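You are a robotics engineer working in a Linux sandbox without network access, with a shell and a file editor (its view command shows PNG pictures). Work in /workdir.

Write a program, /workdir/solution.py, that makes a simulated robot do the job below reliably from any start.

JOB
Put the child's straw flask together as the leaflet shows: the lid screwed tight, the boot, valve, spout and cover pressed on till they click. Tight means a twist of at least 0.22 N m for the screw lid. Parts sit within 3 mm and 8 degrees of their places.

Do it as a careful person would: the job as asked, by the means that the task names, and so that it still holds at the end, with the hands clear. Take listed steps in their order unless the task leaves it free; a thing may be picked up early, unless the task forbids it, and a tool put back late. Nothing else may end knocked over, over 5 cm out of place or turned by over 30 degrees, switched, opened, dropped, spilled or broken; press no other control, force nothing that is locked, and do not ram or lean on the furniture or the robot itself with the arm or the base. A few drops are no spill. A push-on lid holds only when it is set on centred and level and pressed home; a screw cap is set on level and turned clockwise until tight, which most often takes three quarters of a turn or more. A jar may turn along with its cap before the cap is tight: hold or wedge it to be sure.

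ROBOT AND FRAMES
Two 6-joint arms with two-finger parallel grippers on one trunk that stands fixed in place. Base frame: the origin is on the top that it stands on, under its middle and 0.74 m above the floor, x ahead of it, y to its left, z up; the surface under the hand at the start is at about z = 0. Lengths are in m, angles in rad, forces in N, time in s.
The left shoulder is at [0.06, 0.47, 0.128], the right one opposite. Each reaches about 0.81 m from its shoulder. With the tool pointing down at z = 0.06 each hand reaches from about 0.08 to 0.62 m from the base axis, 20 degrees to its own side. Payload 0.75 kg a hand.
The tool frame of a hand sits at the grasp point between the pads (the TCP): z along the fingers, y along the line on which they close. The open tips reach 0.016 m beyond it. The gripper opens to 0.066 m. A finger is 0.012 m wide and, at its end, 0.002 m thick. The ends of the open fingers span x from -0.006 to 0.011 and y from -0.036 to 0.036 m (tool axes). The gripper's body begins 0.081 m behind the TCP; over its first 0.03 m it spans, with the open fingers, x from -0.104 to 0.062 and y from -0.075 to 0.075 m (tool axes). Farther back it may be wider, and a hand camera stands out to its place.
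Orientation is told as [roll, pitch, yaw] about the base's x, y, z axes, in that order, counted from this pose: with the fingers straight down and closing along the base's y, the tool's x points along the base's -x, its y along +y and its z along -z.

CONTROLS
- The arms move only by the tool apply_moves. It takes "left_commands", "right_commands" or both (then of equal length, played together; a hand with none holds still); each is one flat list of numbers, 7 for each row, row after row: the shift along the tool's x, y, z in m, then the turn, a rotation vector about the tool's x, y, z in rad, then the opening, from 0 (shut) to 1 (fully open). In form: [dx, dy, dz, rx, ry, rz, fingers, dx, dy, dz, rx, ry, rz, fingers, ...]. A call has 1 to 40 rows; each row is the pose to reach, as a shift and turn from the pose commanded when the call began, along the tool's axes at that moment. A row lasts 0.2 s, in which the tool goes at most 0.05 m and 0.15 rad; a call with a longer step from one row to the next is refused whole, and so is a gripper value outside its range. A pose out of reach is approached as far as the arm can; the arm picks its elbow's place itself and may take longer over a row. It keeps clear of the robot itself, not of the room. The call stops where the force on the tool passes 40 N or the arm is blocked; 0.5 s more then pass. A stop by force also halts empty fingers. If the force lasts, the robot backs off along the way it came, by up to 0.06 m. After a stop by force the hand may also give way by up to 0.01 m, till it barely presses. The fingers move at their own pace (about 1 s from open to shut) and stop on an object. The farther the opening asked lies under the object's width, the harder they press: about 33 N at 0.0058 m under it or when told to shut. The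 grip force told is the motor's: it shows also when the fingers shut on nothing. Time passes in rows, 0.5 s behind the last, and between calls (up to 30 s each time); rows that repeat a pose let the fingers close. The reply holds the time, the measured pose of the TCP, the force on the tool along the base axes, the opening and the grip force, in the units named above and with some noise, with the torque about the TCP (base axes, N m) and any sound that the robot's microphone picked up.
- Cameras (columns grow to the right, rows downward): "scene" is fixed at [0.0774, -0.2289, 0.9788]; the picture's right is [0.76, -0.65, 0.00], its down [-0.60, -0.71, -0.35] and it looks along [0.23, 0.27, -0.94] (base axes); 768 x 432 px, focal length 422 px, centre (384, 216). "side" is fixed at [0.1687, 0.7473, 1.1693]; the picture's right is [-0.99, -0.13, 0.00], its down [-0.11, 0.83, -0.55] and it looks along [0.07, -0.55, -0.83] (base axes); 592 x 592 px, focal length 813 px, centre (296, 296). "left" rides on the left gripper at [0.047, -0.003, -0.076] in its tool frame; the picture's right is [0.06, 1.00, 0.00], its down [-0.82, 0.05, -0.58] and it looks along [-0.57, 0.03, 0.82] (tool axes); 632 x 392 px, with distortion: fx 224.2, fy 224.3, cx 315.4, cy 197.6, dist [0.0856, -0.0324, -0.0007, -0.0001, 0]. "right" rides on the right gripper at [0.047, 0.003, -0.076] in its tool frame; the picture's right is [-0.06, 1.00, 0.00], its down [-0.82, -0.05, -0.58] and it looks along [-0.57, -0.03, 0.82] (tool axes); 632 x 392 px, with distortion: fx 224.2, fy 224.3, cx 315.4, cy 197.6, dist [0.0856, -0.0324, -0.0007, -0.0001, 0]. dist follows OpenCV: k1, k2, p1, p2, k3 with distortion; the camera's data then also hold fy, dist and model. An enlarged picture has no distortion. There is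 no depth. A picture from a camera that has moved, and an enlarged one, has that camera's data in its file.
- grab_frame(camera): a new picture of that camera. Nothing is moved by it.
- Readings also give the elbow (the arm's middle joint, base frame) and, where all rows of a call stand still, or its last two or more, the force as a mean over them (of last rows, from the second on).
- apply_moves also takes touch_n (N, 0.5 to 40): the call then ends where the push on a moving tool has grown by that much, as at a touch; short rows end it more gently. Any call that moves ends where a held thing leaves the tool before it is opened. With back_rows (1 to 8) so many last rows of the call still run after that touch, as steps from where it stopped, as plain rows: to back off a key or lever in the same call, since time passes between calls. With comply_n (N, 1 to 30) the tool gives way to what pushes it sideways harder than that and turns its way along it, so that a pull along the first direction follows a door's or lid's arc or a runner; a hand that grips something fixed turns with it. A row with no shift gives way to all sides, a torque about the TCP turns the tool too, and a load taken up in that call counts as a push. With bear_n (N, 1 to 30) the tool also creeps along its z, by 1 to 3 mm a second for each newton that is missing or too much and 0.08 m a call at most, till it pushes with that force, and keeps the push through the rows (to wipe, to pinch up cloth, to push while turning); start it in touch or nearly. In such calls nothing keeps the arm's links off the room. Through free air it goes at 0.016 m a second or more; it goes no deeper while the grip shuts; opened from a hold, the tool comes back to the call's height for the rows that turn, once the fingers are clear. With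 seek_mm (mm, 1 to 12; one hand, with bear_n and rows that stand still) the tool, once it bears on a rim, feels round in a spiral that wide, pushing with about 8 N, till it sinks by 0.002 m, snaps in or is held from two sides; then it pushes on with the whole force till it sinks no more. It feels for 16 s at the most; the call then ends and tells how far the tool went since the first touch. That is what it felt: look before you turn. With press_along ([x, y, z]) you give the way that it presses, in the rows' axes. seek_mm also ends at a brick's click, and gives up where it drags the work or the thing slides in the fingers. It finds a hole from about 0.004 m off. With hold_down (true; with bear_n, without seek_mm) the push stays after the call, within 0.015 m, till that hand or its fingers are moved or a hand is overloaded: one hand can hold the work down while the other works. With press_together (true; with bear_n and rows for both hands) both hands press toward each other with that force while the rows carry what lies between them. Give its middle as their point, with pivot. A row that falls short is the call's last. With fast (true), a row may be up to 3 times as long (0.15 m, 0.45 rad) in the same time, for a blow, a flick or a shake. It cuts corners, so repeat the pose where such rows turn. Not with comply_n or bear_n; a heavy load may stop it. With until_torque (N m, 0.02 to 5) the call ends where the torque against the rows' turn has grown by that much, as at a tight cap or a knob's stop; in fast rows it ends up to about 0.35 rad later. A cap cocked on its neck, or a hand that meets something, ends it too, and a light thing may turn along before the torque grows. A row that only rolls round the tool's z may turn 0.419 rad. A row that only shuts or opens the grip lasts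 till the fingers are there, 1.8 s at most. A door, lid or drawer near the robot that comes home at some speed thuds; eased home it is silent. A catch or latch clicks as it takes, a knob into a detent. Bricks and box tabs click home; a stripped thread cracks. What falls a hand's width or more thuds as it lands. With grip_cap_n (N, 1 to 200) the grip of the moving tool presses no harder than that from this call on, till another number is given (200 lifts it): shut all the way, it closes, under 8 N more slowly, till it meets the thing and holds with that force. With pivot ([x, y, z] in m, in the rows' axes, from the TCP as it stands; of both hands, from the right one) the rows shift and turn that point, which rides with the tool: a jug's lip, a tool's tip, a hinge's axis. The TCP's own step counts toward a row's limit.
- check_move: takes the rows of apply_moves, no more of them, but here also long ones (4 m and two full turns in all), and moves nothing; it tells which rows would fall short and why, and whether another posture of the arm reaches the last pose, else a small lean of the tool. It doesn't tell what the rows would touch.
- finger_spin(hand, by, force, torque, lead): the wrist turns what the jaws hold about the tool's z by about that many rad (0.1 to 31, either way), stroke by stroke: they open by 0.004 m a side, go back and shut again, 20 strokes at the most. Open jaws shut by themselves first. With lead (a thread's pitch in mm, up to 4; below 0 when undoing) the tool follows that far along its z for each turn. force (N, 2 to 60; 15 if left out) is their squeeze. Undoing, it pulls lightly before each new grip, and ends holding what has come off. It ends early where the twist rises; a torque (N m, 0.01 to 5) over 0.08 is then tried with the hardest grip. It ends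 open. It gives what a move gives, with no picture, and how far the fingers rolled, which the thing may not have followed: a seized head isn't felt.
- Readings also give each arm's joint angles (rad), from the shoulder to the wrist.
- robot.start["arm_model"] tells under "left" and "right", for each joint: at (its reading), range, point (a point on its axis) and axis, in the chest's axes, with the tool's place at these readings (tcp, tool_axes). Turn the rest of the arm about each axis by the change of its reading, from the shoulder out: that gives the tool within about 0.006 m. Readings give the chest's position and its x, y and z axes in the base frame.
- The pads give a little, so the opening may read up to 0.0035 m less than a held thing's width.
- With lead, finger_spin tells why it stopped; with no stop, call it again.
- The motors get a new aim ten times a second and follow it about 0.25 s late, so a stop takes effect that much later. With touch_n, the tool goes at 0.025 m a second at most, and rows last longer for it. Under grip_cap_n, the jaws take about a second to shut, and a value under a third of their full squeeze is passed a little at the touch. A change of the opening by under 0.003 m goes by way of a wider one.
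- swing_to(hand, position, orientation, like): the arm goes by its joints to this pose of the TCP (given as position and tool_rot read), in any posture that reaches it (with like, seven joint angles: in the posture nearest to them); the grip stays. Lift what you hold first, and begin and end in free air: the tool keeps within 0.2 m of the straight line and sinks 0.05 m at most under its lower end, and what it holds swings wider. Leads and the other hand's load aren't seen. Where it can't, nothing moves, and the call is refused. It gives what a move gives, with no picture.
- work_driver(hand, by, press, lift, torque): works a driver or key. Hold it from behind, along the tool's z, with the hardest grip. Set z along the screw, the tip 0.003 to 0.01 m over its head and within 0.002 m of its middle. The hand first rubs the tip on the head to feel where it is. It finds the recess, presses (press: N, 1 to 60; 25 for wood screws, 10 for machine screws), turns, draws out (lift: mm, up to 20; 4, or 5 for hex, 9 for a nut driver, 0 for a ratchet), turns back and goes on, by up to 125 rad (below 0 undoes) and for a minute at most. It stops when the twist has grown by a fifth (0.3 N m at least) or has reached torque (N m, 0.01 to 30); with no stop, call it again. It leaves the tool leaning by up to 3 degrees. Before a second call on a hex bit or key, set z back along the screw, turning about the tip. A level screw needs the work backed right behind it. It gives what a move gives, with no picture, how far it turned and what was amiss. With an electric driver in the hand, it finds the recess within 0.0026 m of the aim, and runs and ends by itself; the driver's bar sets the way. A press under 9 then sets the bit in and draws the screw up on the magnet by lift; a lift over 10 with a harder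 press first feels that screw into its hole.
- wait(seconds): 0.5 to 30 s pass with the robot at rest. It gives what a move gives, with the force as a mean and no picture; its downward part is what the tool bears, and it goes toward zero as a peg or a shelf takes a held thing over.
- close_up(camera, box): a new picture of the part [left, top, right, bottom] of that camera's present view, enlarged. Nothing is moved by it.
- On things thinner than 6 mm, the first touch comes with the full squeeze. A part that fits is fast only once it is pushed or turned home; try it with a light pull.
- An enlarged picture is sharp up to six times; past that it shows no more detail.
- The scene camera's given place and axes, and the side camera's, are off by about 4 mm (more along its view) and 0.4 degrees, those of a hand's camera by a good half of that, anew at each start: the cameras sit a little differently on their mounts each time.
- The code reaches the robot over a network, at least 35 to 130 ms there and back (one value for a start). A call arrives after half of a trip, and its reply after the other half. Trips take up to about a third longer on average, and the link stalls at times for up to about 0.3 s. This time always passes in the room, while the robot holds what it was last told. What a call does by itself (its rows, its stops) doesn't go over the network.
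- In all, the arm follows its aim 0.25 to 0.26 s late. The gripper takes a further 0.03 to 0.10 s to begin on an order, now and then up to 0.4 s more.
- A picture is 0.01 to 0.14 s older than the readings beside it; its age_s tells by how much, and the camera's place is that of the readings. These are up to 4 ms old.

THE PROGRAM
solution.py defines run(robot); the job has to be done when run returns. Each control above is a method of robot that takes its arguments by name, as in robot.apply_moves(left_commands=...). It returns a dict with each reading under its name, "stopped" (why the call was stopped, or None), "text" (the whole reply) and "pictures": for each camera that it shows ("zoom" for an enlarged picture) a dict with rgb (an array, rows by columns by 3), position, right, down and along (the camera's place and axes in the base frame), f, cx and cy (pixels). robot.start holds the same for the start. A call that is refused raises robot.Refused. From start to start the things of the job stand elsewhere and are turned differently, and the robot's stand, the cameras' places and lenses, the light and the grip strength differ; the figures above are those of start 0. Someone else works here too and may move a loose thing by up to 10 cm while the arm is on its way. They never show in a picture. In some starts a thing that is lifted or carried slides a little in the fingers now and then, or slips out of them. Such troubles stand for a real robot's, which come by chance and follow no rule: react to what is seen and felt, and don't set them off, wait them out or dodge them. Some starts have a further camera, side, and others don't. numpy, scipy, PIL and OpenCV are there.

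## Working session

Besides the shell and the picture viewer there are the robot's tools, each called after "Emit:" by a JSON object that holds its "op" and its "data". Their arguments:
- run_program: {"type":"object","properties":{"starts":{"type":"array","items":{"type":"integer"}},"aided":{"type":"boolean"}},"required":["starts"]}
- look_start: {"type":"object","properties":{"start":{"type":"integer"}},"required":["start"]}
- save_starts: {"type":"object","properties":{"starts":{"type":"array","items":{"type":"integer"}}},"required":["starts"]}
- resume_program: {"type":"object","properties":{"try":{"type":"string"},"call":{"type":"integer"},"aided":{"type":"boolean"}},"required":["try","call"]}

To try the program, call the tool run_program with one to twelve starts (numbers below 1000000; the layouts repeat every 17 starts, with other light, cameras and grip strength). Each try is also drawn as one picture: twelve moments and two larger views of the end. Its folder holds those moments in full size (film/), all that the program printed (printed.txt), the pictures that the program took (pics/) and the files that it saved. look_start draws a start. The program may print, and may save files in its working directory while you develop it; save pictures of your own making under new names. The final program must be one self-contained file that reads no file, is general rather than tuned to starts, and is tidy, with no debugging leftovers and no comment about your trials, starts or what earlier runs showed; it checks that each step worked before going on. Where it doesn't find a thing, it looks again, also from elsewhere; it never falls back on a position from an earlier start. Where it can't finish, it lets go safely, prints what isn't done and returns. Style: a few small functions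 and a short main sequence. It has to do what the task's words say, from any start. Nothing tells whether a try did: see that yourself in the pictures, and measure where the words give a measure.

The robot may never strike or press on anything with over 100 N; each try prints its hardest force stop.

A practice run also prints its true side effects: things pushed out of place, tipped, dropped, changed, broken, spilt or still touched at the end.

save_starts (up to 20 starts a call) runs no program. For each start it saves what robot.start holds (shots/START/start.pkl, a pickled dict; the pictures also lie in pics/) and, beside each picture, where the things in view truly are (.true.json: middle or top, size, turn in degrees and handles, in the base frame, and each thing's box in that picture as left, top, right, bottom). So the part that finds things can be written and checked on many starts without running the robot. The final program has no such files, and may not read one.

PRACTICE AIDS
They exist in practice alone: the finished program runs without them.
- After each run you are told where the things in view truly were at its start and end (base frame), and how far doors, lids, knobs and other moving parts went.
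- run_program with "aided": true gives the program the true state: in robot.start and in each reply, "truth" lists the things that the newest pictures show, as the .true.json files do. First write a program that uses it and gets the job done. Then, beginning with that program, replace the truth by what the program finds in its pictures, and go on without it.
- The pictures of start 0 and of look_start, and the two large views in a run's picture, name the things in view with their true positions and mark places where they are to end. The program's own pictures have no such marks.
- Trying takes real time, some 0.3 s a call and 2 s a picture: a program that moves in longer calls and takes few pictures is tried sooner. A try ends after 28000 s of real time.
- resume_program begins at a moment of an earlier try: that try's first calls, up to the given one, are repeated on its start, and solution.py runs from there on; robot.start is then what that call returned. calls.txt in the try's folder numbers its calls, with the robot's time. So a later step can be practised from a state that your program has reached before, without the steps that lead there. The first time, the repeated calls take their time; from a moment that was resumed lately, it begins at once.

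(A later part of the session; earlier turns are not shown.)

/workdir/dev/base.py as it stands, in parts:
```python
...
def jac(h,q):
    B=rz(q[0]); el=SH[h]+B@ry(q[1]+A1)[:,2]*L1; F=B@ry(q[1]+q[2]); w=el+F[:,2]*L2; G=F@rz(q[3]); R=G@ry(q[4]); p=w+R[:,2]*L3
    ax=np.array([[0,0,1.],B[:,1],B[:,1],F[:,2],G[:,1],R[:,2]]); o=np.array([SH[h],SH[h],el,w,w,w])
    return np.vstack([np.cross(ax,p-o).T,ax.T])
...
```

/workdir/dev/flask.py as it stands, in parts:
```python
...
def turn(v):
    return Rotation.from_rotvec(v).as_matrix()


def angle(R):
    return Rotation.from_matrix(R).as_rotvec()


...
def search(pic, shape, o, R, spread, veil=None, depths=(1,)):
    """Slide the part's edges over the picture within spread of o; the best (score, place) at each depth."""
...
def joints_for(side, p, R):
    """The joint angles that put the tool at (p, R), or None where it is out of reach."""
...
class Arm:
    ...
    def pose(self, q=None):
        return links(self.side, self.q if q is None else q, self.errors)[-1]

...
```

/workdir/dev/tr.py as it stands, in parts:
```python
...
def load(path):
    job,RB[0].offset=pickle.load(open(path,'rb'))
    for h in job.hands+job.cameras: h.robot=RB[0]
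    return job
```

```bash
cd /workdir && cat > tmp/l2.py <<'E'
import pickle,sys,re,numpy as np
L=pickle.load(open(sys.argv[1]+'/log.pkl','rb')); h=sys.argv[2]
for i in range(int(sys.argv[3]),int(sys.argv[4])+1):
    n,k,r=L[i]
    if n!='apply_moves': print(i,n); continue
    m=re.search(r'(hand out of reach.*|stopped.*)',r['text'])
    print(i,len(list(k.values())[0])//7,(np.array(r[h+'_position'])*1e3).round(1).tolist(),np.delete(r[h+'_joint angles'],2).round(2).tolist(),'F',r[h+'_force'],r[h+'_opening'],m.group(1)[:230] if m else '')
E
python3 tmp/l2.py runs/028_start110 right 104 117; python3 tmp/l2.py runs/028_start110 right 139 143; python3 tmp/l2.py runs/028_start102 left 222 230;  python3 tmp/l2.py runs/028_start107 left 240 243
```

```text
104 close_up
105 4 [240.3, 53.4, 31.5] [1.22, 0.82, 0.95, 0.05, 1.37, -0.83] F [-2.7, -9.5, -0.8] 0.062 
106 1 [239.6, 55.1, 33.9] [1.22, 0.82, 0.94, 0.05, 1.38, -0.82] F [-0.9, -2.9, -0.7] 0.062 
107 1 [242.9, 55.1, 38.8] [1.22, 0.81, 0.94, 0.04, 1.38, -0.83] F [1.6, 4.7, -1.6] 0.062 
108 1 [242.8, 55.4, 39.7] [1.22, 0.8, 0.95, 0.05, 1.37, -0.83] F [2.2, 5.7, -0.9] 0.062 
109 1 [240.0, 55.8, 39.1] [1.22, 0.8, 0.95, 0.05, 1.37, -0.82] F [1.5, 3.7, -0.7] 0.062 
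110 1 [242.4, 54.3, 40.1] [1.22, 0.8, 0.95, 0.05, 1.38, -0.83] F [-3.6, -8.4, -1.5] 0.062 
111 1 [242.8, 56.1, 40.0] [1.22, 0.81, 0.94, 0.05, 1.38, -0.83] F [-3.1, -10.4, -1.9] 0.062 
112 1 [240.8, 54.6, 35.7] [1.22, 0.82, 0.94, 0.05, 1.38, -0.83] F [1.8, 2.3, 1.7] 0.062 
113 2 [241.2, 56.6, 23.2] [1.22, 0.84, 0.94, 0.05, 1.36, -0.82] F [0.6, 1.2, 2.9] 0.062 
114 1 [242.2, 54.2, 21.9] [1.22, 0.83, 0.97, 0.05, 1.34, -0.83] F [3.7, 10.4, 0.2] 0.062 
115 1 [242.6, 54.4, 25.5] [1.22, 0.82, 0.97, 0.04, 1.34, -0.83] F [-0.1, -1.1, -3.2] 0.062 
116 1 [242.4, 58.3, 30.3] [1.22, 0.82, 0.95, 0.05, 1.35, -0.83] F [-3.4, -8.7, -1.0] 0.062 
117 2 [242.5, 59.6, 33.2] [1.22, 0.82, 0.94, 0.05, 1.35, -0.83] F [-1.3, -6.0, 0.9] 0.0 
139 close_up
140 3 [241.9, 56.0, 38.0] [1.22, 0.82, 0.93, 0.05, 1.38, -0.82] F [-3.0, -8.8, -0.4] 0.062 
141 2 [241.2, 57.7, 27.4] [1.22, 0.82, 0.95, 0.05, 1.35, -0.82] F [0.5, 1.3, 1.6] 0.062 
142 1 [240.7, 55.9, 22.4] [1.22, 0.83, 0.96, 0.05, 1.34, -0.82] F [-1.3, -2.2, 0.5] 0.062 
143 2 [240.9, 54.9, 21.8] [1.22, 0.83, 0.96, 0.05, 1.34, -0.82] F [-1.8, -4.1, 2.2] 0.041 
222 2 [197.2, -139.6, 65.7] [1.35, 0.71, 1.77, 0.02, -0.82, -0.03] F [1.0, -1.0, 1.3] 0.054 
223 2 [195.5, -139.8, 65.5] [1.36, 0.71, 1.77, 0.02, -0.82, -0.02] F [0.4, -1.3, 1.2] 0.066 
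224 7 [175.0, -50.2, 78.1] [1.36, 0.49, 2.16, 0.02, -0.98, -0.03] F [2.3, -2.8, -4.2] 0.066 
225 grab_frame
226 40 [375.3, 58.2, 138.3] [0.92, 0.15, 2.01, 0.12, -0.0, -0.53] F [-0.4, -0.3, -3.0] 0.066 hand out of reach, approached as far as the arm can: row 21 (row 21: the arm can't take that pose from this posture; short by 0.006 m and 0.017 rad)
227 grab_frame
228 2 [375.6, 58.1, 138.8] [0.92, 0.15, 2.01, 0.12, 0.0, -0.53] F [1.1, -1.8, -3.3] 0.066 
229 2 [375.7, 58.2, 139.2] [0.92, 0.15, 2.01, 0.12, 0.0, -0.53] F [0.1, -1.5, -2.3] 0.066 
230 3 [375.9, 58.2, 139.7] [0.92, 0.15, 2.01, 0.12, 0.0, -0.53] F [0.6, -2.1, -3.4] 0.066 
240 grab_frame
241 40 [307.8, 20.7, 190.2] [1.06, 0.04, 2.02, -0.22, -0.01, -0.08] F [1.1, 0.4, -3.0] 0.066 hand out of reach, approached as far as the arm can: row 19 (row 19: the arm can't take that pose from this posture; short by 0.011 m and 0.035 rad)
242 grab_frame
243 2 [308.0, 20.7, 190.7] [1.06, 0.04, 2.02, -0.22, -0.01, -0.08] F [0.9, -1.4, -3.2] 0.066 
```

```bash
cd /workdir && sed -n '/STEP mount flask/,/TROUBLE c63/p' runs/028_start104/out.txt | cut -c1-150 | head -14; echo; sed -n '/STEP mount flask/,/STEP mount ring/p' runs/028_start103/out.txt | grep -v 'spot#.*\(ring\|seal\|lid\|straw\|valve\|spout\|cover\)' | cut -c1-130 | head -60; grep -B8 'TROUBLE c100' runs/028_start100/out.txt | cut -c1-150
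```

```text
== STEP mount flask c22 t=8
 site [200.0,-180.0,0.0] ['lid']
 look#15 c24 r lid 0.92 [-7.0,-7.6,-3.6,2.5,33.8] s39 chi 2.2
 look#16 c26 r lid 0.87 [-0.7,0.5,0.9,-2.0,3.8] s7 chi 1.8
  settle x3 last [-0.3,-0.2,-1.5]
 SHUT c29 right lid [246.0,-258.0,-0.0] pitch 0.00 q6 -0.1 F[1.2, -1.2, 7.4] T[0.07, 0.1, 0.0] open 54.1 grip 33  
 hold#17 c31 r lid 0.91 [0.3,0.1,-0.2,1.9,-5.9] s12
  settle x2 last [0.7,-0.3,-0.2]
 look#18 c37 r stack 0.90 [1.8,-5.5,-0.1,-2.3,9.3] s28 chi 1.3
 look#19 c39 r stack 0.85 [-0.4,0.4,0.9,-3.6,8.7] s5 chi 4.2
  settle x5 last [0.6,-0.2,-1.4]
 SHUT c44 right stack [217.0,81.0,0.0] pitch 0.15 q6 0.2 F[-0.9, -4.8, 3.4] T[0.17, 0.0, -0.01] open 60.6 grip 33  
 hold#20 c46 r stack 0.90 [0.1,-0.4,0.1,-0.6,-0.6] s12
  settle x2 last [-0.3,0.2,-1.1]

== STEP mount flask c17 t=8
 site [180.0,-160.0,0.0] []
 look#10 c19 r stack 0.83 [9.0,-0.7,-5.1,-32.2,-72.7] s45 chi 4.8
 look#11 c21 r stack 0.88 [-0.8,-0.0,-0.5,3.2,1.0] s7 chi 0.6
  settle x6 last [0.2,1.2,1.8]
 SHUT c28 right stack [205.0,80.0,-0.0] pitch 0.15 q6 -0.1 F[0.5, 1.5, -0.6] T[-0.13, 0.06, -0.02] open 60.5 grip 33  
 hold#12 c30 r stack 0.89 [1.0,0.4,1.4,4.8,-2.0] s12
  settle x2 last [-0.0,-0.6,-1.4]
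 look#13 c39 l flask 0.90 [11.7,-0.1,1.3,14.1,-78.7] s42 chi 4.7
 look#14 c41 l flask 0.89 [0.7,-0.9,-1.2,-4.9,0.8] s6 chi 5.1
  settle x4 last [0.4,0.3,0.6]
 SHUT c45 left flask [235.0,393.0,-0.0] pitch 0.59 q6 -2.8 F[-0.3, -0.6, 6.7] T[-0.09, -0.05, 0.05] open 54.4 grip 33  
 hold#15 c48 l flask 0.76 [0.3,-2.0,0.6,-11.2,1.8] s12
 look#16 c49 l stack 0.81 [-6.5,-7.1,1.6,7.8,45.1] s33 chi 3.6
 look#17 c51 l stack 0.16 [-5.6,17.3,7.4,8.4,-23.6] s8
 look#18 c53 l stack 0.13 [10.1,22.0,20.9,24.6,-4.7] s4
 look#19 c55 l stack 0.23 [-3.5,31.0,27.3,-16.3,-19.0] s7
the flask is not where it was
!! TROUBLE c55 ['attempt:1610', 'mount:1468', 'line_up:1399', 'study:1384']
   truth boot(119,-176,0) ring(90,234,0) seal(368,238,0) straw(347,-321,5) flask(123,-141,50) lid(272,-83,0) valve(430,-363,0) spo
 spot#20 c60 scene stack 0.89/0.89 at [120.0,-176.0] dz -4 up 1.0
 look#28 c69 r stack 0.90 [-1.2,2.9,-0.8,-0.8,-1.5] s22 chi 0.5
 look#29 c71 r stack 0.89 [0.1,-0.6,0.9,0.1,3.2] s5 chi 3.4
  settle x7 last [-0.1,1.1,0.5]
 SHUT c78 right stack [119.0,-173.0,0.0] pitch 0.00 q6 0.0 F[-1.0, -2.0, -0.1] T[-0.13, 0.04, -0.02] open 59.8 grip 33  
 hold#30 c80 r stack 0.91 [1.3,-0.1,1.2,0.5,1.9] s12
  settle x2 last [1.5,1.8,-1.1]
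 hold#31 c88 l flask 0.70 [-0.8,-1.1,0.6,2.0,2.9] s12
 look#32 c89 l stack 0.86 [-1.1,-4.0,-0.2,3.3,1.8] s20 chi 0.8
 look#33 c91 l stack 0.77 [-10.7,-0.9,0.3,0.5,3.1] s8 chi 108.8
 look#34 c93 l stack 0.91 [-10.9,-1.6,0.5,-0.7,2.2] s4 chi 460.5
 look#35 c95 l stack 0.87 [-12.1,-0.5,0.0,0.4,5.0] s7 chi 164.7
the flask is not where it was
!! TROUBLE c95 ['attempt:1610', 'mount:1468', 'line_up:1399', 'study:1384']
   truth boot(167,-167,0) ring(90,234,0) seal(368,238,0) straw(347,-321,5) flask(119,-144,51) lid(272,-83,0) valve(430,-363,0) spo
 spot#36 c100 scene stack 0.90/0.90 at [169.0,-165.0] dz -5 up 1.0
 hold#44 c110 l flask 0.81 [-0.2,-3.1,-0.7,-8.3,-0.7] s12
 look#45 c111 l stack 0.84 [-2.8,-0.8,-0.1,2.8,1.5] s20 chi 0.4
 look#46 c113 l stack 0.80 [-10.4,-1.2,0.6,1.2,4.5] s8 chi 103.9
 look#47 c115 l stack 0.90 [-11.2,-2.1,-0.3,-1.9,0.2] s4 chi 486.1
 look#48 c117 l stack 0.86 [-11.6,-0.4,0.1,-0.1,5.7] s7 chi 146.3
the flask is not where it was
!! TROUBLE c117 ['attempt:1610', 'mount:1468', 'line_up:1399', 'study:1384']
   truth boot(155,-168,0) ring(90,234,0) seal(368,238,0) straw(347,-321,5) flask(107,-145,54) lid(272,-83,0) valve(430,-363,0) spo
 spot#49 c122 scene stack 0.90/0.90 at [156.0,-168.0] dz -4 up 1.0
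 look#57 c131 r stack 0.85 [-0.2,2.6,-0.1,-1.3,-1.5] s20 chi 0.2
 look#58 c133 r stack 0.88 [-0.4,0.1,0.2,-1.4,0.8] s4 chi 1.2
  settle x5 last [-0.2,-0.4,0.2]
 SHUT c138 right stack [156.0,-164.0,-0.0] pitch 0.00 q6 0.1 F[-0.6, 0.0, 4.6] T[0.08, 0.01, 0.03] open 60.9 grip 33  
 hold#59 c140 r stack 0.92 [0.5,-0.5,0.9,1.2,3.4] s12
  settle x2 last [0.8,0.7,-1.4]
 hold#60 c148 l flask 0.73 [-0.5,-1.5,0.4,1.3,0.9] s12
 look#61 c149 l stack 0.85 [-1.0,-3.3,0.1,1.5,0.1] s18 chi 0.5
 look#62 c151 l stack 0.79 [-6.5,0.6,0.5,3.2,6.3] s8 chi 47.7
 look#63 c153 l stack 0.90 [-6.7,-0.7,0.1,-1.7,0.3] s4 chi 195.7
 look#64 c155 l stack 0.87 [-5.5,0.2,-0.1,0.7,4.2] s7 chi 37.8
the flask is not where it was
!! TROUBLE c155 ['attempt:1610', 'mount:1468', 'line_up:1399', 'study:1384']
   truth boot(172,-165,0) ring(90,234,0) seal(368,238,0) straw(347,-321,5) flask(116,-144,50) lid(272,-83,0) valve(430,-363,0) spo
 spot#65 c160 scene stack 0.91/0.91 at [174.0,-163.0] dz -5 up 1.0
 look#30 c89 l stack 0.82 [-1.2,0.2,-1.0,-6.6,-18.3] s11 chi 3.0
 hold#31 c91 l flask 0.84 [-1.1,-0.1,0.3,1.3,2.5] s12
  settle x5 last [0.2,0.4,0.8]
 lower c96 0.015 [-0.7,-0.7,-1.4] F[1.2, -3.6, 0.3] T[0.11, 0.06, 0.0] open 54.2 grip 19  
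 lower c97 0.004 [-0.5,1.7,0.4] F[3.7, -4.0, 10.9] T[0.1, 0.08, -0.03] open 54.2 grip 20 snap 
   truth flask(204,-122,4)
== STEP mount ring c100 t=152
the left hand has no clear way
!! TROUBLE c100 ['attempt:1610', 'mount:1465', 'fetch:1360', 'pick:1290', 'close_on:1274', 'approach:1262', 'travel:911']
```

```bash
cd /workdir && cat > tmp/a1.py <<'E'
import sys,pickle,glob; sys.path.insert(0,'dev')
import flask as F, numpy as np
from base import jac,pose
np.set_printoptions(precision=1,suppress=True,linewidth=200)
def series(d,h):
    L=pickle.load(open(d+'/log.pkl','rb')); p,R=pose(L[0][2],h); out=[]
    for i,(n,k,r) in enumerate(L):
        if n!='apply_moves' or h+'_commands' not in k: continue
        row=np.array(k[h+'_commands'][-7:]); p,R=p+R@row[:3],R@F.turn(row[3:6])
        bad=r['stopped'] or 'out of reach' in r['text']
        if bad: p,R=pose(r,h); continue
        q=F.joints_for(h,*pose(r,h)); a=F.joints_for(h,p,F.turn(F.angle(R)))
        if q is None or a is None: continue
        tau=jac(h,q).T@np.r_[r[h+'_force'],r[h+'_wrist_torque']]
        out.append((i,q,a-q,-tau/F.STIFFNESS,len(k[h+'_commands'])//7,r[h+'_opening']))
    return out
if __name__=='__main__':
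    for i,q,d,l,n,op in series(sys.argv[1],sys.argv[2]):
        if int(sys.argv[3])<=i<=int(sys.argv[4]): print(i,n,q.round(2).tolist()[1:3],'aim-q',d*1e3,'obs',l*1e3,'diff',(d-l)*1e3)
E
python3 tmp/a1.py runs/028_start110 right 101 117; python3 tmp/a1.py runs/028_start103 left 86 96
```

```text
101 3 [0.57, 1.17] aim-q [ 1.3  9.5  7.3  6.5 -4.6 -4.2] obs [ 5.2  4.2  4.8 -0.4  8.2 -3.5] diff [ -3.9   5.4   2.5   6.9 -12.8  -0.7]
103 9 [0.7, 1.1] aim-q [-0.5 19.  -2.   7.7 -7.7 -1.8] obs [ 7.6  1.9  2.3  5.6  3.8 -2.5] diff [ -8.1  17.1  -4.3   2.1 -11.5   0.6]
105 4 [0.81, 0.96] aim-q [  3.   12.  -11.6   7.4   1.9   4.5] obs [  6.5  -4.7 -11.6  24.9 -49.2   2.7] diff [ -3.5  16.7   0.  -17.5  51.1   1.8]
106 1 [0.81, 0.95] aim-q [  0.1  -9.2 -13.1   6.4   2.5  -4.7] obs [  1.6  -2.7  -4.5  -2.2 -17.5  -2.1] diff [-1.5 -6.5 -8.6  8.6 20.1 -2.6]
107 1 [0.81, 0.94] aim-q [ -3.5 -29.  -11.9   8.5   1.8  -2. ] obs [-0.5 -1.6  3.6 -0.8 27.6  0.2] diff [ -3.  -27.5 -15.5   9.3 -25.9  -2.2]
108 1 [0.8, 0.95] aim-q [  5.  -14.6 -12.5   6.8   4.6   7.3] obs [ 2.2  0.5  6.   6.2 35.   2.4] diff [  2.8 -15.1 -18.5   0.5 -30.4   4.9]
109 1 [0.8, 0.95] aim-q [  2.2   6.4 -21.2   7.5  12.4   5.2] obs [ 2.9 -0.3  3.3 -1.2 19.9 -0.3] diff [ -0.7   6.8 -24.5   8.7  -7.5   5.6]
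110 1 [0.8, 0.95] aim-q [ -2.1  13.7 -25.6   9.1  11.7   1. ] obs [ -7.8  -5.6 -11.5  -2.6 -45.5  -1.2] diff [  5.7  19.3 -14.1  11.7  57.2   2.2]
111 1 [0.81, 0.94] aim-q [  2.6  16.3 -22.    8.5  10.1   5.3] obs [  6.3  -7.  -13.9  20.5 -54.5   0.8] diff [ -3.6  23.3  -8.1 -11.9  64.6   4.6]
112 1 [0.81, 0.95] aim-q [ 2.  13.6 -7.9 11.4  8.2  5.4] obs [13.   4.4  5.2 11.2 14.1 -3.1] diff [-11.    9.2 -13.1   0.2  -5.9   8.4]
113 2 [0.83, 0.95] aim-q [ -1.2   0.5  15.7  11.5 -12.6   0.3] obs [ 2.5  6.1  4.7  7.   3.4 -1.6] diff [ -3.7  -5.6  11.    4.5 -16.1   1.9]
114 1 [0.82, 0.97] aim-q [ -2.  -38.6  11.9   6.4 -11.1  -3.5] obs [ 1.5  4.5 12.8 -9.5 57.4 -2.3] diff [ -3.5 -43.2  -0.9  15.9 -68.5  -1.1]
115 1 [0.82, 0.97] aim-q [  2.8 -32.4  -9.    8.2  -3.   -3.8] obs [ 4.6 -6.7 -4.9  6.5 -2.8 -4.3] diff [ -1.8 -25.7  -4.1   1.7  -0.1   0.6]
116 1 [0.82, 0.95] aim-q [ 2.8 -2.6  4.  13.7 -4.1 -3.5] obs [ -4.9  -4.9 -11.3   2.  -46.1   0.8] diff [ 7.6  2.4 15.3 11.7 42.  -4.4]
117 2 [0.82, 0.94] aim-q [  2.4  -2.5  13.6  13.  -10.3  -4.1] obs [  9.5  -0.2  -5.6  19.2 -32.4   0.1] diff [-7.  -2.3 19.3 -6.2 22.  -4.3]
86 40 [0.56, 0.89] aim-q [ -0.5   6.8  -7.6 -10.6  -7.8   0.5] obs [  9.4  -7.4 -13.6 -23.9 -56.3  -3.3] diff [-9.9 14.2  5.9 13.3 48.6  3.8]
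87 13 [0.78, 0.86] aim-q [  0.5   2.5  -3.9 -16.6   0.4   2.1] obs [ 24.9  -5.6  -8.    4.1 -29.    0.7] diff [-24.4   8.1   4.1 -20.7  29.4   1.4]
90 6 [0.6, 1.21] aim-q [  1.4 -44.2   3.3 -22.2  -5.4   8.7] obs [-14.3  -4.1   5.9  -4.4  34.1   3.4] diff [ 15.7 -40.1  -2.6 -17.8 -39.5   5.2]
92 6 [0.8, 0.74] aim-q [  5.7   9.3 -17.8 -21.1   5.7   4.8] obs [ 14.5  -7.6 -13.6 -18.9 -60.7  -4.4] diff [-8.9 17.  -4.2 -2.1 66.4  9.2]
94 6 [0.58, 1.17] aim-q [  1.2 -38.2  -6.4 -12.    2.9  -5.3] obs [-6.2 -2.5  7.3  4.9 39.   1.6] diff [  7.4 -35.7 -13.7 -16.9 -36.1  -6.9]
```

```bash
cd /workdir && ls src dev tmp && wc -l src/*.py && cat src/a_head.py src/b_shapes.py src/c_vision.py
```

```text
dev:
__pycache__
base.py
build.py
bundle.py
bundle2.py
data.py
dbg.py
dry.py
flask.py
full.py
harness.py
prof.py
sum.py
tr.py
v2.py
vis.py
x1.py

src:
a_head.py
b_shapes.py
c_vision.py
d_arm.py
e_hand.py
f_room.py
g_find.py
h_plan.py
i_steps.py

tmp:
a.png
a.py
a1.py
b.png
bundle.pkl
bundle2.pkl
cal.pkl
cal.py
cal2.pkl
cal2.py
cal3.py
d1.py
d2.py
ed.py
f1.pkl
f1.py
f2.py
f3.py
f4.py
f5.py
fing.py
fing2.py
fingers.pkl
id.py
id2.py
l1.py
l2.py
lay.py
layouts.pkl
m0.png
m1.png
m2.png
o1
o2
ov.py
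s1.py
s2.py
t1.py
t2.py
t3.py
t4.py
t5.py
t6.py
t7.py
t8.py
views.pkl
   63 src/a_head.py
  166 src/b_shapes.py
  237 src/c_vision.py
  169 src/d_arm.py
  141 src/e_hand.py
  136 src/f_room.py
   81 src/g_find.py
  160 src/h_plan.py
  476 src/i_steps.py
 1629 total
"""Assemble a child's straw flask: boot, flask, ring, seal, lid, straw, spout, valve, cover."""
from collections import namedtuple
from copy import copy

import cv2
import numpy as np
from scipy.sparse.csgraph import dijkstra
from scipy.spatial import ConvexHull
from scipy.spatial.transform import Rotation

UP = np.array([0., 0., 1.])
LEVEL = np.eye(3)


class Trouble(Exception):
    """A step did not work out."""


def unit(v):
    return v / (np.linalg.norm(v, axis=-1, keepdims=True) + 1e-15)


def turn(v):
    return Rotation.from_rotvec(v).as_matrix()


def angle(R):
    return Rotation.from_matrix(R).as_rotvec()


def ry(a):
    return np.array([[np.cos(a), 0, np.sin(a)], [0, 1, 0], [-np.sin(a), 0, np.cos(a)]])


def rz(a):
    return np.array([[np.cos(a), -np.sin(a), 0], [np.sin(a), np.cos(a), 0], [0, 0, 1]])


def ramp(x, low, high):
    return np.clip((x - low) / (high - low), 0, 1)


def between(a, b):
    """The shortest rotation that takes the direction a to the direction b."""
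    axis = np.cross(a, b) + [1e-8, 0, 0]
    return turn(unit(axis) * np.arctan2(np.linalg.norm(axis), a @ b))



def apart(a, b):
    """The distance between two points, seen from above."""
    return np.hypot(a[0] - b[0], a[1] - b[1])


def circle(radius, n):
    a = np.linspace(0, 2 * np.pi, n, endpoint=False)
    return radius * np.column_stack([np.cos(a), np.sin(a), 0 * a])


def block(xs, ys, zs):
    """Points 2 cm apart or closer that fill a box given in mm."""
    axes = [np.linspace(low, high, int(np.ceil((high - low) / 20)) + 1) / 1000 for low, high in (xs, ys, zs)]
    return np.stack(np.meshgrid(*axes), -1).reshape(-1, 3)

# ---------------------------------------------------------------- the parts

class Shape:
    """A turned body: stretches from (radius, height) to (radius, height), each with its colour."""

    def __init__(self, stretches, tints):
        self.stretches, self.tints = np.array(stretches), np.array([*tints, ''])
        self.starts, self.steps = self.stretches[:, 0], self.stretches[:, 1] - self.stretches[:, 0]
        self.corners = np.unique(self.stretches.reshape(-1, 2).round(5), axis=0)
        self.radius, self.height = self.corners.max(0)
        outer = self.corners[ConvexHull(self.corners).vertices]
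        self.hull = np.vstack([circle(r, 16) + z * UP for r, z in outer if r > 0])

    def topped(self, other, height):
        """This shape with another on it at this height, without what no view from above shows."""
        whole = Shape([*self.stretches, *(other.stretches + [0, height])], [*self.tints[:-1], *other.tints[:-1]])
        r, z = np.vstack([whole.starts + whole.steps * t for t in (.05, .5, .95)]).T
        eyes = np.array([(x, 0, .3) for x in (-.15, -.03, .03, .3, 1)])
        met = np.hstack([whole.hit(0 * UP, LEVEL, eye, unit(np.column_stack([r, 0 * r, z]) - eye))[1] for eye in eyes])
        keep = np.union1d(met[met >= 0], 0)
        return Shape(whole.stretches[keep], whole.tints[keep])

    def hit(self, o, R, eye, rays):
        """How far each ray from the eye goes to the part at (o, R), and the stretch it meets (-1: none)."""
        p, d = (eye - o) @ R, rays @ R
        (r0, z0), (dr, dz) = self.starts.T, self.steps.T
        dz = np.where(abs(dz) < 1e-5, 1e-5, dz)
        s0, s1 = (p[2] - z0) / dz, d[:, 2:] / dz
        a0, a1 = r0 + dr * s0, dr * s1
        a = (d[:, :2] ** 2).sum(1)[:, None] - a1 * a1 + 1e-18
        b = (d[:, :2] @ p[:2])[:, None] - a0 * a1
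        disc = b * b - a * (p[:2] @ p[:2] - a0 * a0)
        t = (np.sqrt(abs(disc)) * np.array([1, -1])[:, None, None] - b) / a
        t = np.where((disc > 0) & (t > 0) & (abs(s0 + s1 * t - .5) <= .5), t, 9.).min(0)
        return t.min(1), np.where(t.min(1) < 9, t.argmin(1), -1)

    def contours(self, o, R, eye, spacing):
        """Points and tangents on the part's circles and on the outlines of its walls."""
        e = (eye - o) @ R
        facing, rows = np.arctan2(e[1], e[0]), []
        for r, z in self.corners:
            n = int(np.clip(2 * np.pi * r / spacing, 16, 120)) * (r > 0)
            rows += [(facing + 2 * np.pi * k / n, r, z, 0, 1, 0) for k in range(n)]
        for (r, z), (dr, dz) in zip(self.starts, self.steps):
            c = (r + dr / dz * (e[2] - z)) / np.hypot(*e[:2]) if dz > 1e-4 else 2
            n = int(np.hypot(dr, dz) / spacing) * (abs(c) < 1)
            rows += [(facing + side * np.arccos(c), r + dr * (k + .5) / n, z + dz * (k + .5) / n, dr, 0, dz)
                     for k in range(n) for side in (1, -1)]
        a, r, z, out, around, up = np.array(rows).T
        c, s = np.cos(a), np.sin(a)
        tangents = np.column_stack([out * c - around * s, out * s + around * c, up])
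        return np.column_stack([r * c, r * s, z]) @ R.T + o, unit(tangents) @ R.T

    def edges(self, o, R, pic, veil=None, spacing=8):
        """The edges that pic would show: points, pixels, pixel normals and the colours on either side."""
        eye = pic['position']
        pixel = np.linalg.norm(o + R[:, 2] * self.height / 2 - eye) / pic['f']
        P, T = self.contours(o, R, eye, spacing * pixel)
        side = unit(np.cross(T, P - eye))
        (ta, a), (tb, b) = (self.hit(o, R, eye, unit(P + side * g - eye)) for g in (4e-5, -4e-5))
        plus, minus, n = self.tints[a], self.tints[b], unit(self.steps)
        seen = (abs(ta - tb) > .003) | ((n[a] * n[b]).sum(1) < .85) | (plus != minus)
        seen &= (np.maximum(ta, tb) > np.linalg.norm(P - eye, axis=1) - 6e-4) & (np.maximum(a, b) >= 0)
        seen &= in_view(pic, project(pic, P), 3)
        if veil:
            seen[seen] = ~veil(P[seen])
        P, T, side, plus, minus = (x[seen] for x in (P, T, side, plus, minus))
        wide_plus, wide_minus = (self.tints[self.hit(o, R, eye, unit(P + side * g * spacing * pixel - eye))[1]] for g in (.6, -.6))
        uv = project(pic, P)
        N = unit(project(pic, P + T * 1e-4) - uv)[:, ::-1] * [1, -1]
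        N *= np.sign(((project(pic, P + side * 1e-4) - uv) * N).sum(1))[:, None]
        return dict(P=P, uv=uv, N=N, plus=plus, minus=minus, border=(plus != minus) & (wide_plus == plus) & (wide_minus == minus))


def turned(*outline):
    """A shape from its outline as (radius, height) in mm, each run of corners led by its colour."""
    corners, tints = [], []
    for item in outline:
        if isinstance(item, str):
            tint = item
        else:
            corners.append(np.array(item) / 1000)
            tints.append(tint)
    return Shape(list(zip(corners, corners[1:])), tints[1:])


SHAPES = dict(
    boot=turned('dark', (0, 0), (30, 0), (31, 1), (31, 21.6), (30.6, 22), (29.4, 22), (27.9, 18.3), (27.9, 4), (0, 4)),
    flask=turned('teal', (0, 0), (26.5, 0), (27.5, .6), (27.5, 87.7), (26.5, 90), 'steel', (20.1, 90), (20.1, 104.1),
                 (21.2, 104.9), (21.2, 114), (20.1, 114.8), (20.1, 116), (18.5, 116), 'black', (18.5, 5), (0, 5)),
    ring=turned('orange', (22.2, 0), (27.5, 0), (27.5, 9.3), (26.8, 10), (22.8, 10), (21.8, 9), (21.8, 1.1), (22.2, 0)),
    seal=turned('white', (7.3, 0), (15, 0), (16.9, 2), (16.9, 8.6), (21, 8.6), (21, 12), (8.8, 12), (7.3, 10), (7.3, 0)),
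    lid=turned('yellow', (0, 0), (27, 0), (28, .9), (28, 24.3), (27.4, 25), (24.65, 25), (24.65, 30.5), (23.7, 32),
               (7.2, 32), (7.2, 37.4), (6.6, 38), (5.35, 38), (3.9, 35.3), (3.9, 20), (0, 20)),
    straw=turned('green', (0, 0), (2.6, 0), (3.6, 2), (3.6, 121.3), (7, 121.3), (7, 129), (6.2, 130), (2.4, 130),
                 (2.4, 100), (0, 100)),
    spout=turned('blue', (0, 0), (10.5, 0), (10.5, 16), (5.5, 21), (5, 31), (4, 33), (2, 33), (2, 20), (0, 20)),
    valve=turned('red', (0, 0), (6, 0), (6, 11), (5, 12), (0, 12)),
    cover=turned('orange', (0, 0), (27, 0), (28, .8), (28, 42), (26.8, 46), (0, 46)))
PEG = turned('yellow', (0, 0), (3, 0), (3, 5.5), (2, 6.5), (0, 6.5))
HOLDER = turned('wood', (0, 0), (42, 0), (42, 36), (0, 36))
LOOP = np.array([(x, y, 5) for x in (32, 38, 44, 50) for y in (-11, 11)] + [(56.5, y, 5) for y in (-5, 0, 5)]) / 1000
PEG_OFFSET, STRAW_FOOT = .017, .005

# For each part: the width and height at which it is gripped; and, over the table, the height of its
# foot when it can first touch the rest of the flask, when it is let go, and when it is home.
Facts = namedtuple('Facts', 'width grip entry release seat clicks')
FACTS = dict(boot=Facts(.062, .011, 0, 0, 0, False),
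             flask=Facts(.055, .065, .022, .004, .004, True),
             ring=Facts(.055, .008, .120, .095, .094, False),
             seal=Facts(.042, .011, .120, .116, .1115, False),
             lid=Facts(.056, .014, .124, .112, .112, False),
             straw=Facts(.014, .120, .144, .031, .0227, False),
             valve=Facts(.012, .0105, .145, .138, .138, True),
             spout=Facts(.021, .011, .153, .138, .138, True),
             cover=Facts(.056, .027, .150, .131, .131, True))
TIGHT_LID = .106


class Part:
    """A thing with the place o of its foot and its axes R. A ring's loop, at its height, lies along R's x."""

    def __init__(self, name, o=0 * UP, R=LEVEL, shape=None):
        self.name, self.shape, self.facts = name, shape or SHAPES[name], FACTS.get(name)
        self.o, self.R, self.doubt = np.array(o, float), R, .006
        self.loop, self.peg = (0. if name == 'ring' else None), None

    def at(self, height):
        return self.o + self.R[:, 2] * height

    def placed(self, o, R):
        twin = copy(self)
        twin.o, twin.R = np.array(o, float), R
        return twin

    def moved(self, p, R):
        return self.placed(p + R @ self.o, R @ self.R)

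    def points(self):
        own = self.shape.hull if self.loop is None else np.vstack([self.shape.hull, LOOP + self.loop * UP])
        return own @ self.R.T + self.o

    def loop_posts(self):
        return [] if self.loop is None else [(x, y, .007, z + .005) for x, y, z in self.points()[-len(LOOP):]]

    def posts(self):
        """Upright cylinders (x, y, radius, top) that cover it."""
        top, length = self.points()[:, 2].max(), self.shape.height
        heights = np.linspace(0, length, int(apart(self.o, self.at(length)) / .012) + 1)
        return [(*self.at(height)[:2], self.shape.radius, top) for height in heights] + self.loop_posts()

    def upright(self):
        return self.R[2, 2] > .85


def stacked(heights, base):
    """The flask as far as it is put together: these parts at these heights, standing where base does."""
    stack = base.placed(base.o, base.R)
    stack.name, stack.shape, stack.loop = 'stack', SHAPES['boot'], heights.get('ring')
    for name, height in heights.items():
        if name != 'valve':
            stack.shape = stack.shape.topped(SHAPES[name], height)
        if name == 'flask' or height == TIGHT_LID:
            stack.facts = FACTS[name]._replace(grip=height + FACTS[name].grip)
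    return stack

# ---------------------------------------------------------------- seeing

HUES = dict(orange=(15, 13, .4), yellow=(43, 14, .62), red=(-2, 14, .5),      # hue, its spread, least saturation
            green=(118, 32, .3), teal=(175, 28, .22), blue=(218, 20, .5))
FINGER = np.array([(7.7, 0, 15.9), (7.7, 2, 15.9), (-2, 0, 15.9), (-2, 2, 15.9),      # one finger's corners, shut
                   (25.7, 6.5, -61), (25.7, 31, -61), (-26.7, 6.5, -61), (-26.7, 31, -61)]) / 1000


def project(pic, P):
    d = P - pic['position']
    z = np.maximum(d @ pic['along'], 1e-3)
    x, y = d @ pic['right'] / z, d @ pic['down'] / z
    k1, k2 = pic.get('dist', (0, 0))[:2]
    r2 = np.minimum(x * x + y * y, 3.)
    k = 1 + k1 * r2 + k2 * r2 * r2
    return np.stack([pic['cx'] + pic['f'] * x * k, pic['cy'] + pic.get('fy', pic['f']) * y * k], -1)


def in_view(pic, uv, margin):
    return (uv > margin).all(-1) & (uv < np.array(pic['rgb'].shape[1::-1]) - margin - 1).all(-1)


def cropped(pic, scale=1, low=(0, 0), high=(None, None)):
    """The part of a picture between two corners, scaled."""
    part = {k: pic[k] for k in ('position', 'right', 'down', 'along', 'dist') if k in pic}
    return dict(part, f=pic['f'] * scale, fy=pic.get('fy', pic['f']) * scale,
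                cx=(pic['cx'] - low[0]) * scale, cy=(pic['cy'] - low[1]) * scale,
                rgb=cv2.resize(pic['rgb'][low[1]:high[1], low[0]:high[0]], None, fx=scale, fy=scale, interpolation=cv2.INTER_AREA))


def layer(pic, tint):
    """How much each pixel has this tint, from 0 to 1; 'soft' is the smoothed picture itself."""
    if tint not in pic:
        im = cv2.GaussianBlur(pic['rgb'].astype(np.float32), (0, 0), .8)
        r, g, b = np.moveaxis(im, 2, 0)
        value = np.maximum(np.maximum(r, g), b)
        chroma = value - np.minimum(np.minimum(r, g), b)
        if tint in HUES:
            hue, spread, least = HUES[tint]
            off = abs((np.degrees(np.arctan2(1.732 * (g - b), 2 * r - g - b)) - hue + 180) % 360 - 180)
            im = ramp(off, spread + 6, spread - 2) * ramp(chroma / (value + 12) - least, -.1, .1) * ramp(chroma, 12, 25)
        elif tint in ('dark', 'white'):
            table = (value > .6 * np.percentile(value, 90)) & (chroma < .45 * value) | (value == value.max())
            cool, light = (b + 3) / (r + 3), value / np.median(value[table])
            im = ramp(cool - np.median(cool[table]), 0, .11) * (ramp(light, .85, .65) if tint == 'dark' else ramp(light, .3, .5))
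        elif tint in ('black', 'finger'):
            im = ramp(value, 65, 35) if tint == 'black' else ramp(value, 160, 70)
        elif tint != 'soft':
            im = 0 * value
        pic[tint] = im
    return pic[tint]


def search(pic, shape, o, R, spread, veil=None, depths=(1,)):
    """Slide the part's edges over the picture within spread of o; the best (score, place) at each depth."""
    eye, middle = pic['position'], o + R[:, 2] * shape.height / 2
    depth = (middle - eye) @ pic['along']
    small = cropped(pic, min(1, 60 / (pic['f'] / depth * 2 * max(shape.radius, .014))))
    im = layer(small, 'soft')
    g = cv2.Sobel(im, -1, 1, 0, scale=1 / 8) + 1j * cv2.Sobel(im, -1, 0, 1, scale=1 / 8)
    g = (g * g).sum(2)
    g = g / (abs(g) + .25 * (im.mean(2) + 10))
    tints = sorted(set(shape.tints) - {'', 'steel'})
    maps = [g.real, g.imag] + [layer(small, t) for t in tints]
    reach = int(spread * small['f'] / depth) + 1
    stack = np.dstack([cv2.GaussianBlur(m.astype(np.float32), (0, 0), 1) for m in maps])
    stack = cv2.copyMakeBorder(stack, *[reach + 4] * 4, cv2.BORDER_CONSTANT)
    matches = []
    for k in depths:
        at = o + (middle - eye) * (k - 1)
        e = shape.edges(at, R, small, veil, 3)
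        if e['border'].sum() < 8:
            continue
        low = e['uv'].min(0).astype(int) - 4
        size = e['uv'].max(0).astype(int) + 5 - low
        stamp = np.zeros((size[1], size[0], len(maps)), np.float32)
        weight = np.where(e['border'], 1, .4)
        facing = (e['N'] @ [1, 1j]) ** 2 * weight / weight.sum()
        marks = [(0, 0, facing.real), (1, 0, facing.imag)] + [
            (2 + i, side * 2.5, side * e['border'] * (1. * (e['plus'] == t) - (e['minus'] == t)) / e['border'].sum() / 2)
            for i, t in enumerate(tints) for side in (1, -1)]
        for channel, out, values in marks:
            u, v = (e['uv'] + out * e['N'] - low).astype(int).T
            np.add.at(stamp[..., channel], (v, u), values)
        window = stack[low[1] + 4:, low[0] + 4:][:size[1] + 2 * reach, :size[0] + 2 * reach]
        _, score, _, (u, v) = cv2.minMaxLoc(cv2.matchTemplate(window, stamp, cv2.TM_CCORR))
        matches.append((score, at + ((u - reach) * pic['right'] + (v - reach) * pic['down']) * depth * k / small['f']))
    return sorted(matches, key=lambda match: -match[0])


def across(image, e, t):
    """The image along each edge point's normal, at the offsets t."""
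    at = (e['uv'][:, None] + e['N'][:, None] * t[:, None] - .5).astype(np.float32)
    return cv2.remap(image, at[..., 0], at[..., 1], cv2.INTER_LINEAR, borderMode=cv2.BORDER_REPLICATE)


def offsets(pic, e, reach):
    """How far from each expected edge point the picture has an edge, and how much to trust it."""
    t = np.arange(-1.5 * reach - 1, 1.5 * reach + 1.01, .5)
    im = across(layer(pic, 'soft'), e, t)
    edge = np.linalg.norm(np.gradient(im, t, axis=1), axis=2) / np.sqrt(im.mean((1, 2)) + 10)[:, None]
    gain = np.exp(-.5 * (t / reach) ** 2) * np.ones_like(edge)
    for tint in set(e['plus']) | set(e['minus']):
        rise = np.gradient(across(layer(pic, tint), e, t), t, axis=1) * (1. * (e['plus'] == tint) - (e['minus'] == tint))[:, None]
        gain *= 1 + 20 * np.clip(rise, 0, .15) * (reach > 3)
    peaks = (edge[:, 1:-1] >= edge[:, :-2]) & (edge[:, 1:-1] >= edge[:, 2:])
    k, i = np.argmax((np.sqrt(edge) * gain)[:, 1:-1] * peaks, 1) + 1, np.arange(len(edge))
    a, b, c = edge[i, k - 1], edge[i, k], edge[i, k + 1]
    return (t[k] + np.clip(.25 * (a - c) / np.minimum(a - 2 * b + c, -1e-9), -.5, .5),
            ramp(b, .2, 1) * peaks[i, k - 1] * np.where(e['border'], 1, .4))


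def slopes(pic, e):
    """Pixels that each edge point moves along its normal for a shift of one metre along x, y and z."""
    return np.column_stack([((project(pic, e['P'] + d) - e['uv']) * e['N']).sum(1) / 1e-5 for d in np.eye(3) * 1e-5])


def fit(pic, shape, o, R, lean, veil=None, reaches=(14, 14, 10, 7, 5, 3, 3, 2, 2)):
    """Bend the pose (o, R) of a part onto the picture's edges; lean is how far its axis may be off.

    Gives the share of its outline that was found, its pose, and the information matrix of
    (shift of o, turn about R's x and y).
    """
    axis, prior = R[:, 2], np.diag(1 / np.array([.02, .02, .02, lean, lean]) ** 2)
    for reach in reaches:
        e = shape.edges(o, R, pic, veil)
        if e['border'].sum() < 12:
            return 0, o, R, prior
        off, trust = offsets(pic, e, reach)
        g = slopes(pic, e)
        J = np.column_stack([g, np.cross(e['P'] - o, g) @ R[:, :2]])
        back, x = np.r_[0, 0, 0, np.cross(R[:, 2], axis) @ R[:, :2]], np.zeros(5)
        for width in (1, .6, .4, .3):
            weighted = J.T * trust / (1 + ((off - J @ x) / (reach * width)) ** 2) ** 2 / (reach / 2 + .5) ** 2
            x = np.linalg.solve(weighted @ J + prior, weighted @ off + prior @ back)
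        o, R = o + x[:3], turn(R[:, :2] @ x[3:]) @ R
    found = (abs(off - J @ x) < 1.2) & (trust > .1)
    return np.average(found, weights=np.where(e['border'], 1, .2)), o, R, weighted @ J


def locate(pic, shape, o, R, spread, depth_spread, lean, veil=None):
    """Search for a part about (o, R), at several depths and leans if need be, and give the best fit."""
    middle = o + R[:, 2] * shape.height / 2
    depth = min((end - pic['position']) @ pic['along'] for end in (o, o + R[:, 2] * shape.height))
    steps, starts = int(np.clip(depth_spread / depth / .03, 1, 5)), []
    leans = [(0, 0)] + [(k * np.cos(a), k * np.sin(a)) for k in (.025, .06, .1) if k < 2.5 * lean for a in np.arange(6) * 1.047]
    best = 0, o, R, None
    for i, tilt in enumerate(leans):
        tilted = turn(R[:, :2] @ tilt) @ R
        matches = search(pic, shape, middle - tilted[:, 2] * shape.height / 2, tilted, spread, veil, 1.03 ** np.arange(-steps, steps + 1))
        for _, at in matches[:1]:
            matches += search(pic, shape, at, tilted, .003, veil, (.985, 1, 1.015))[:1]
        starts = sorted(starts + [(*match, tilted) for match in matches], key=lambda start: -start[0])
        if i in (0, len(leans) - 1):
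            for _, at, axes in starts[:1] + [(0, o, R)] * (i == 0) + starts[1:4]:
                best = max(best, fit(pic, shape, at, axes, lean, veil), key=lambda result: result[0])
                if best[0] > .85:
                    return best
            starts = []
    return best


class Veil:
    """A test for the points that a hand's fingers, at (p, R), or other parts hide in a picture."""

    def __init__(self, pic, parts, p=None, R=None, opening=0):
        self.pic, self.parts, self.covered = pic, parts, np.zeros(pic['rgb'].shape[:2], np.uint8)
        for side in (1, -1) if p is not None else ():
            hull = cv2.convexHull(project(pic, (FINGER + [0, opening / 2, 0]) * [1, side, 1] @ R.T + p).astype(np.int32))
            cv2.fillConvexPoly(self.covered, hull, 1)
            cv2.polylines(self.covered, [hull], True, 1, int(.025 * pic['f']))

    def __call__(self, P):
        pic, eye = self.pic, self.pic['position']
        u, v = np.clip(project(pic, P), 0, np.array(self.covered.shape[::-1]) - 1).astype(int).T
        hidden = self.covered[v, u] > 0
        for part in self.parts:
            for way in (pic['right'], -pic['right'], pic['down'], -pic['down']):
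                reach = part.shape.hit(part.o, part.R, eye, unit(P + way * .0008 - eye))[0]
                hidden |= reach < np.linalg.norm(P - eye, axis=1) - .001
        return hidden


def fingers_seen(pic, p, R, opening):
    """How far the fingers appear from where they are read, and the share of their outline found."""
    P, T, inside = [], [], []
    for side in (1, -1):
        corners = (FINGER + [0, opening / 2, 0]) * [1, side, 1] @ R.T + p
        for a, b, share in ((0, 2, .9), (2, 6, .35), (1, 5, .3)):
            for f in np.linspace(.1 * share, share, 10):
                P.append(corners[a] + f * (corners[b] - corners[a]))
                T.append(corners[b] - corners[a])
                inside.append(corners.mean(0))
    P, T, inside = np.array(P), np.array(T), np.array(inside)
    N = unit(project(pic, P + T * .01) - project(pic, P))[:, ::-1] * [1, -1]
    N *= np.sign(((project(pic, inside) - project(pic, P)) * N).sum(1))[:, None]
    shift = np.zeros(3)
    for reach in (10, 10, 7, 5, 3, 2, 2):
        e = dict(P=P + shift, uv=project(pic, P + shift), N=N, plus=np.full(len(P), 'finger'), minus=np.full(len(P), ''), border=True)
        (off, trust), J = offsets(pic, e, reach), slopes(pic, e)
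        weighted = J.T * trust / (1 + (off / reach) ** 2) ** 2
        shift += np.linalg.solve(weighted @ J + LEVEL / .003 ** 2, weighted @ off - shift / .003 ** 2)
    return shift, np.mean((abs(off) < .8) & (trust > .1))



def sample(pic, tint, P):
    """The tint at those of the points that are in view."""
    uv = project(pic, P)
    u, v = uv[in_view(pic, uv, 0)].astype(int).T
    return layer(pic, tint)[v, u]


def aim_loop(pic, part):
    """Turn the part about its axis so that its loop lies where the picture shows it."""
    def share(R):
        rod, beside = (sample(pic, 'orange', (LOOP * [1, k, 1] + part.loop * UP) @ R.T + part.o).sum() for k in (1, 1.7))
        return (rod - .5 * beside) / len(LOOP)

    best = max((part.R @ rz(a) for a in np.arange(0, 2 * np.pi, .06)), key=share)
    if share(best) > .45:
        part.R = best


def peg_scores(pic, stack, places, veil):
    """How much of the outline of the lid's peg the picture shows at each of these places."""
    scores = []
    for place in places:
        e = PEG.edges(stack.o + stack.R @ place, stack.R, pic, veil, 4)
        if len(e['P']) < 8:
            scores.append(np.nan)
            continue
        im = across(layer(pic, 'soft'), e, np.arange(-2., 3))
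        step = np.linalg.norm(im[:, 2:] - im[:, :-2], axis=2).max(1) / (im.mean((1, 2)) + 10)
        scores.append(np.mean(ramp(step, .02, .08)))
    return scores
```

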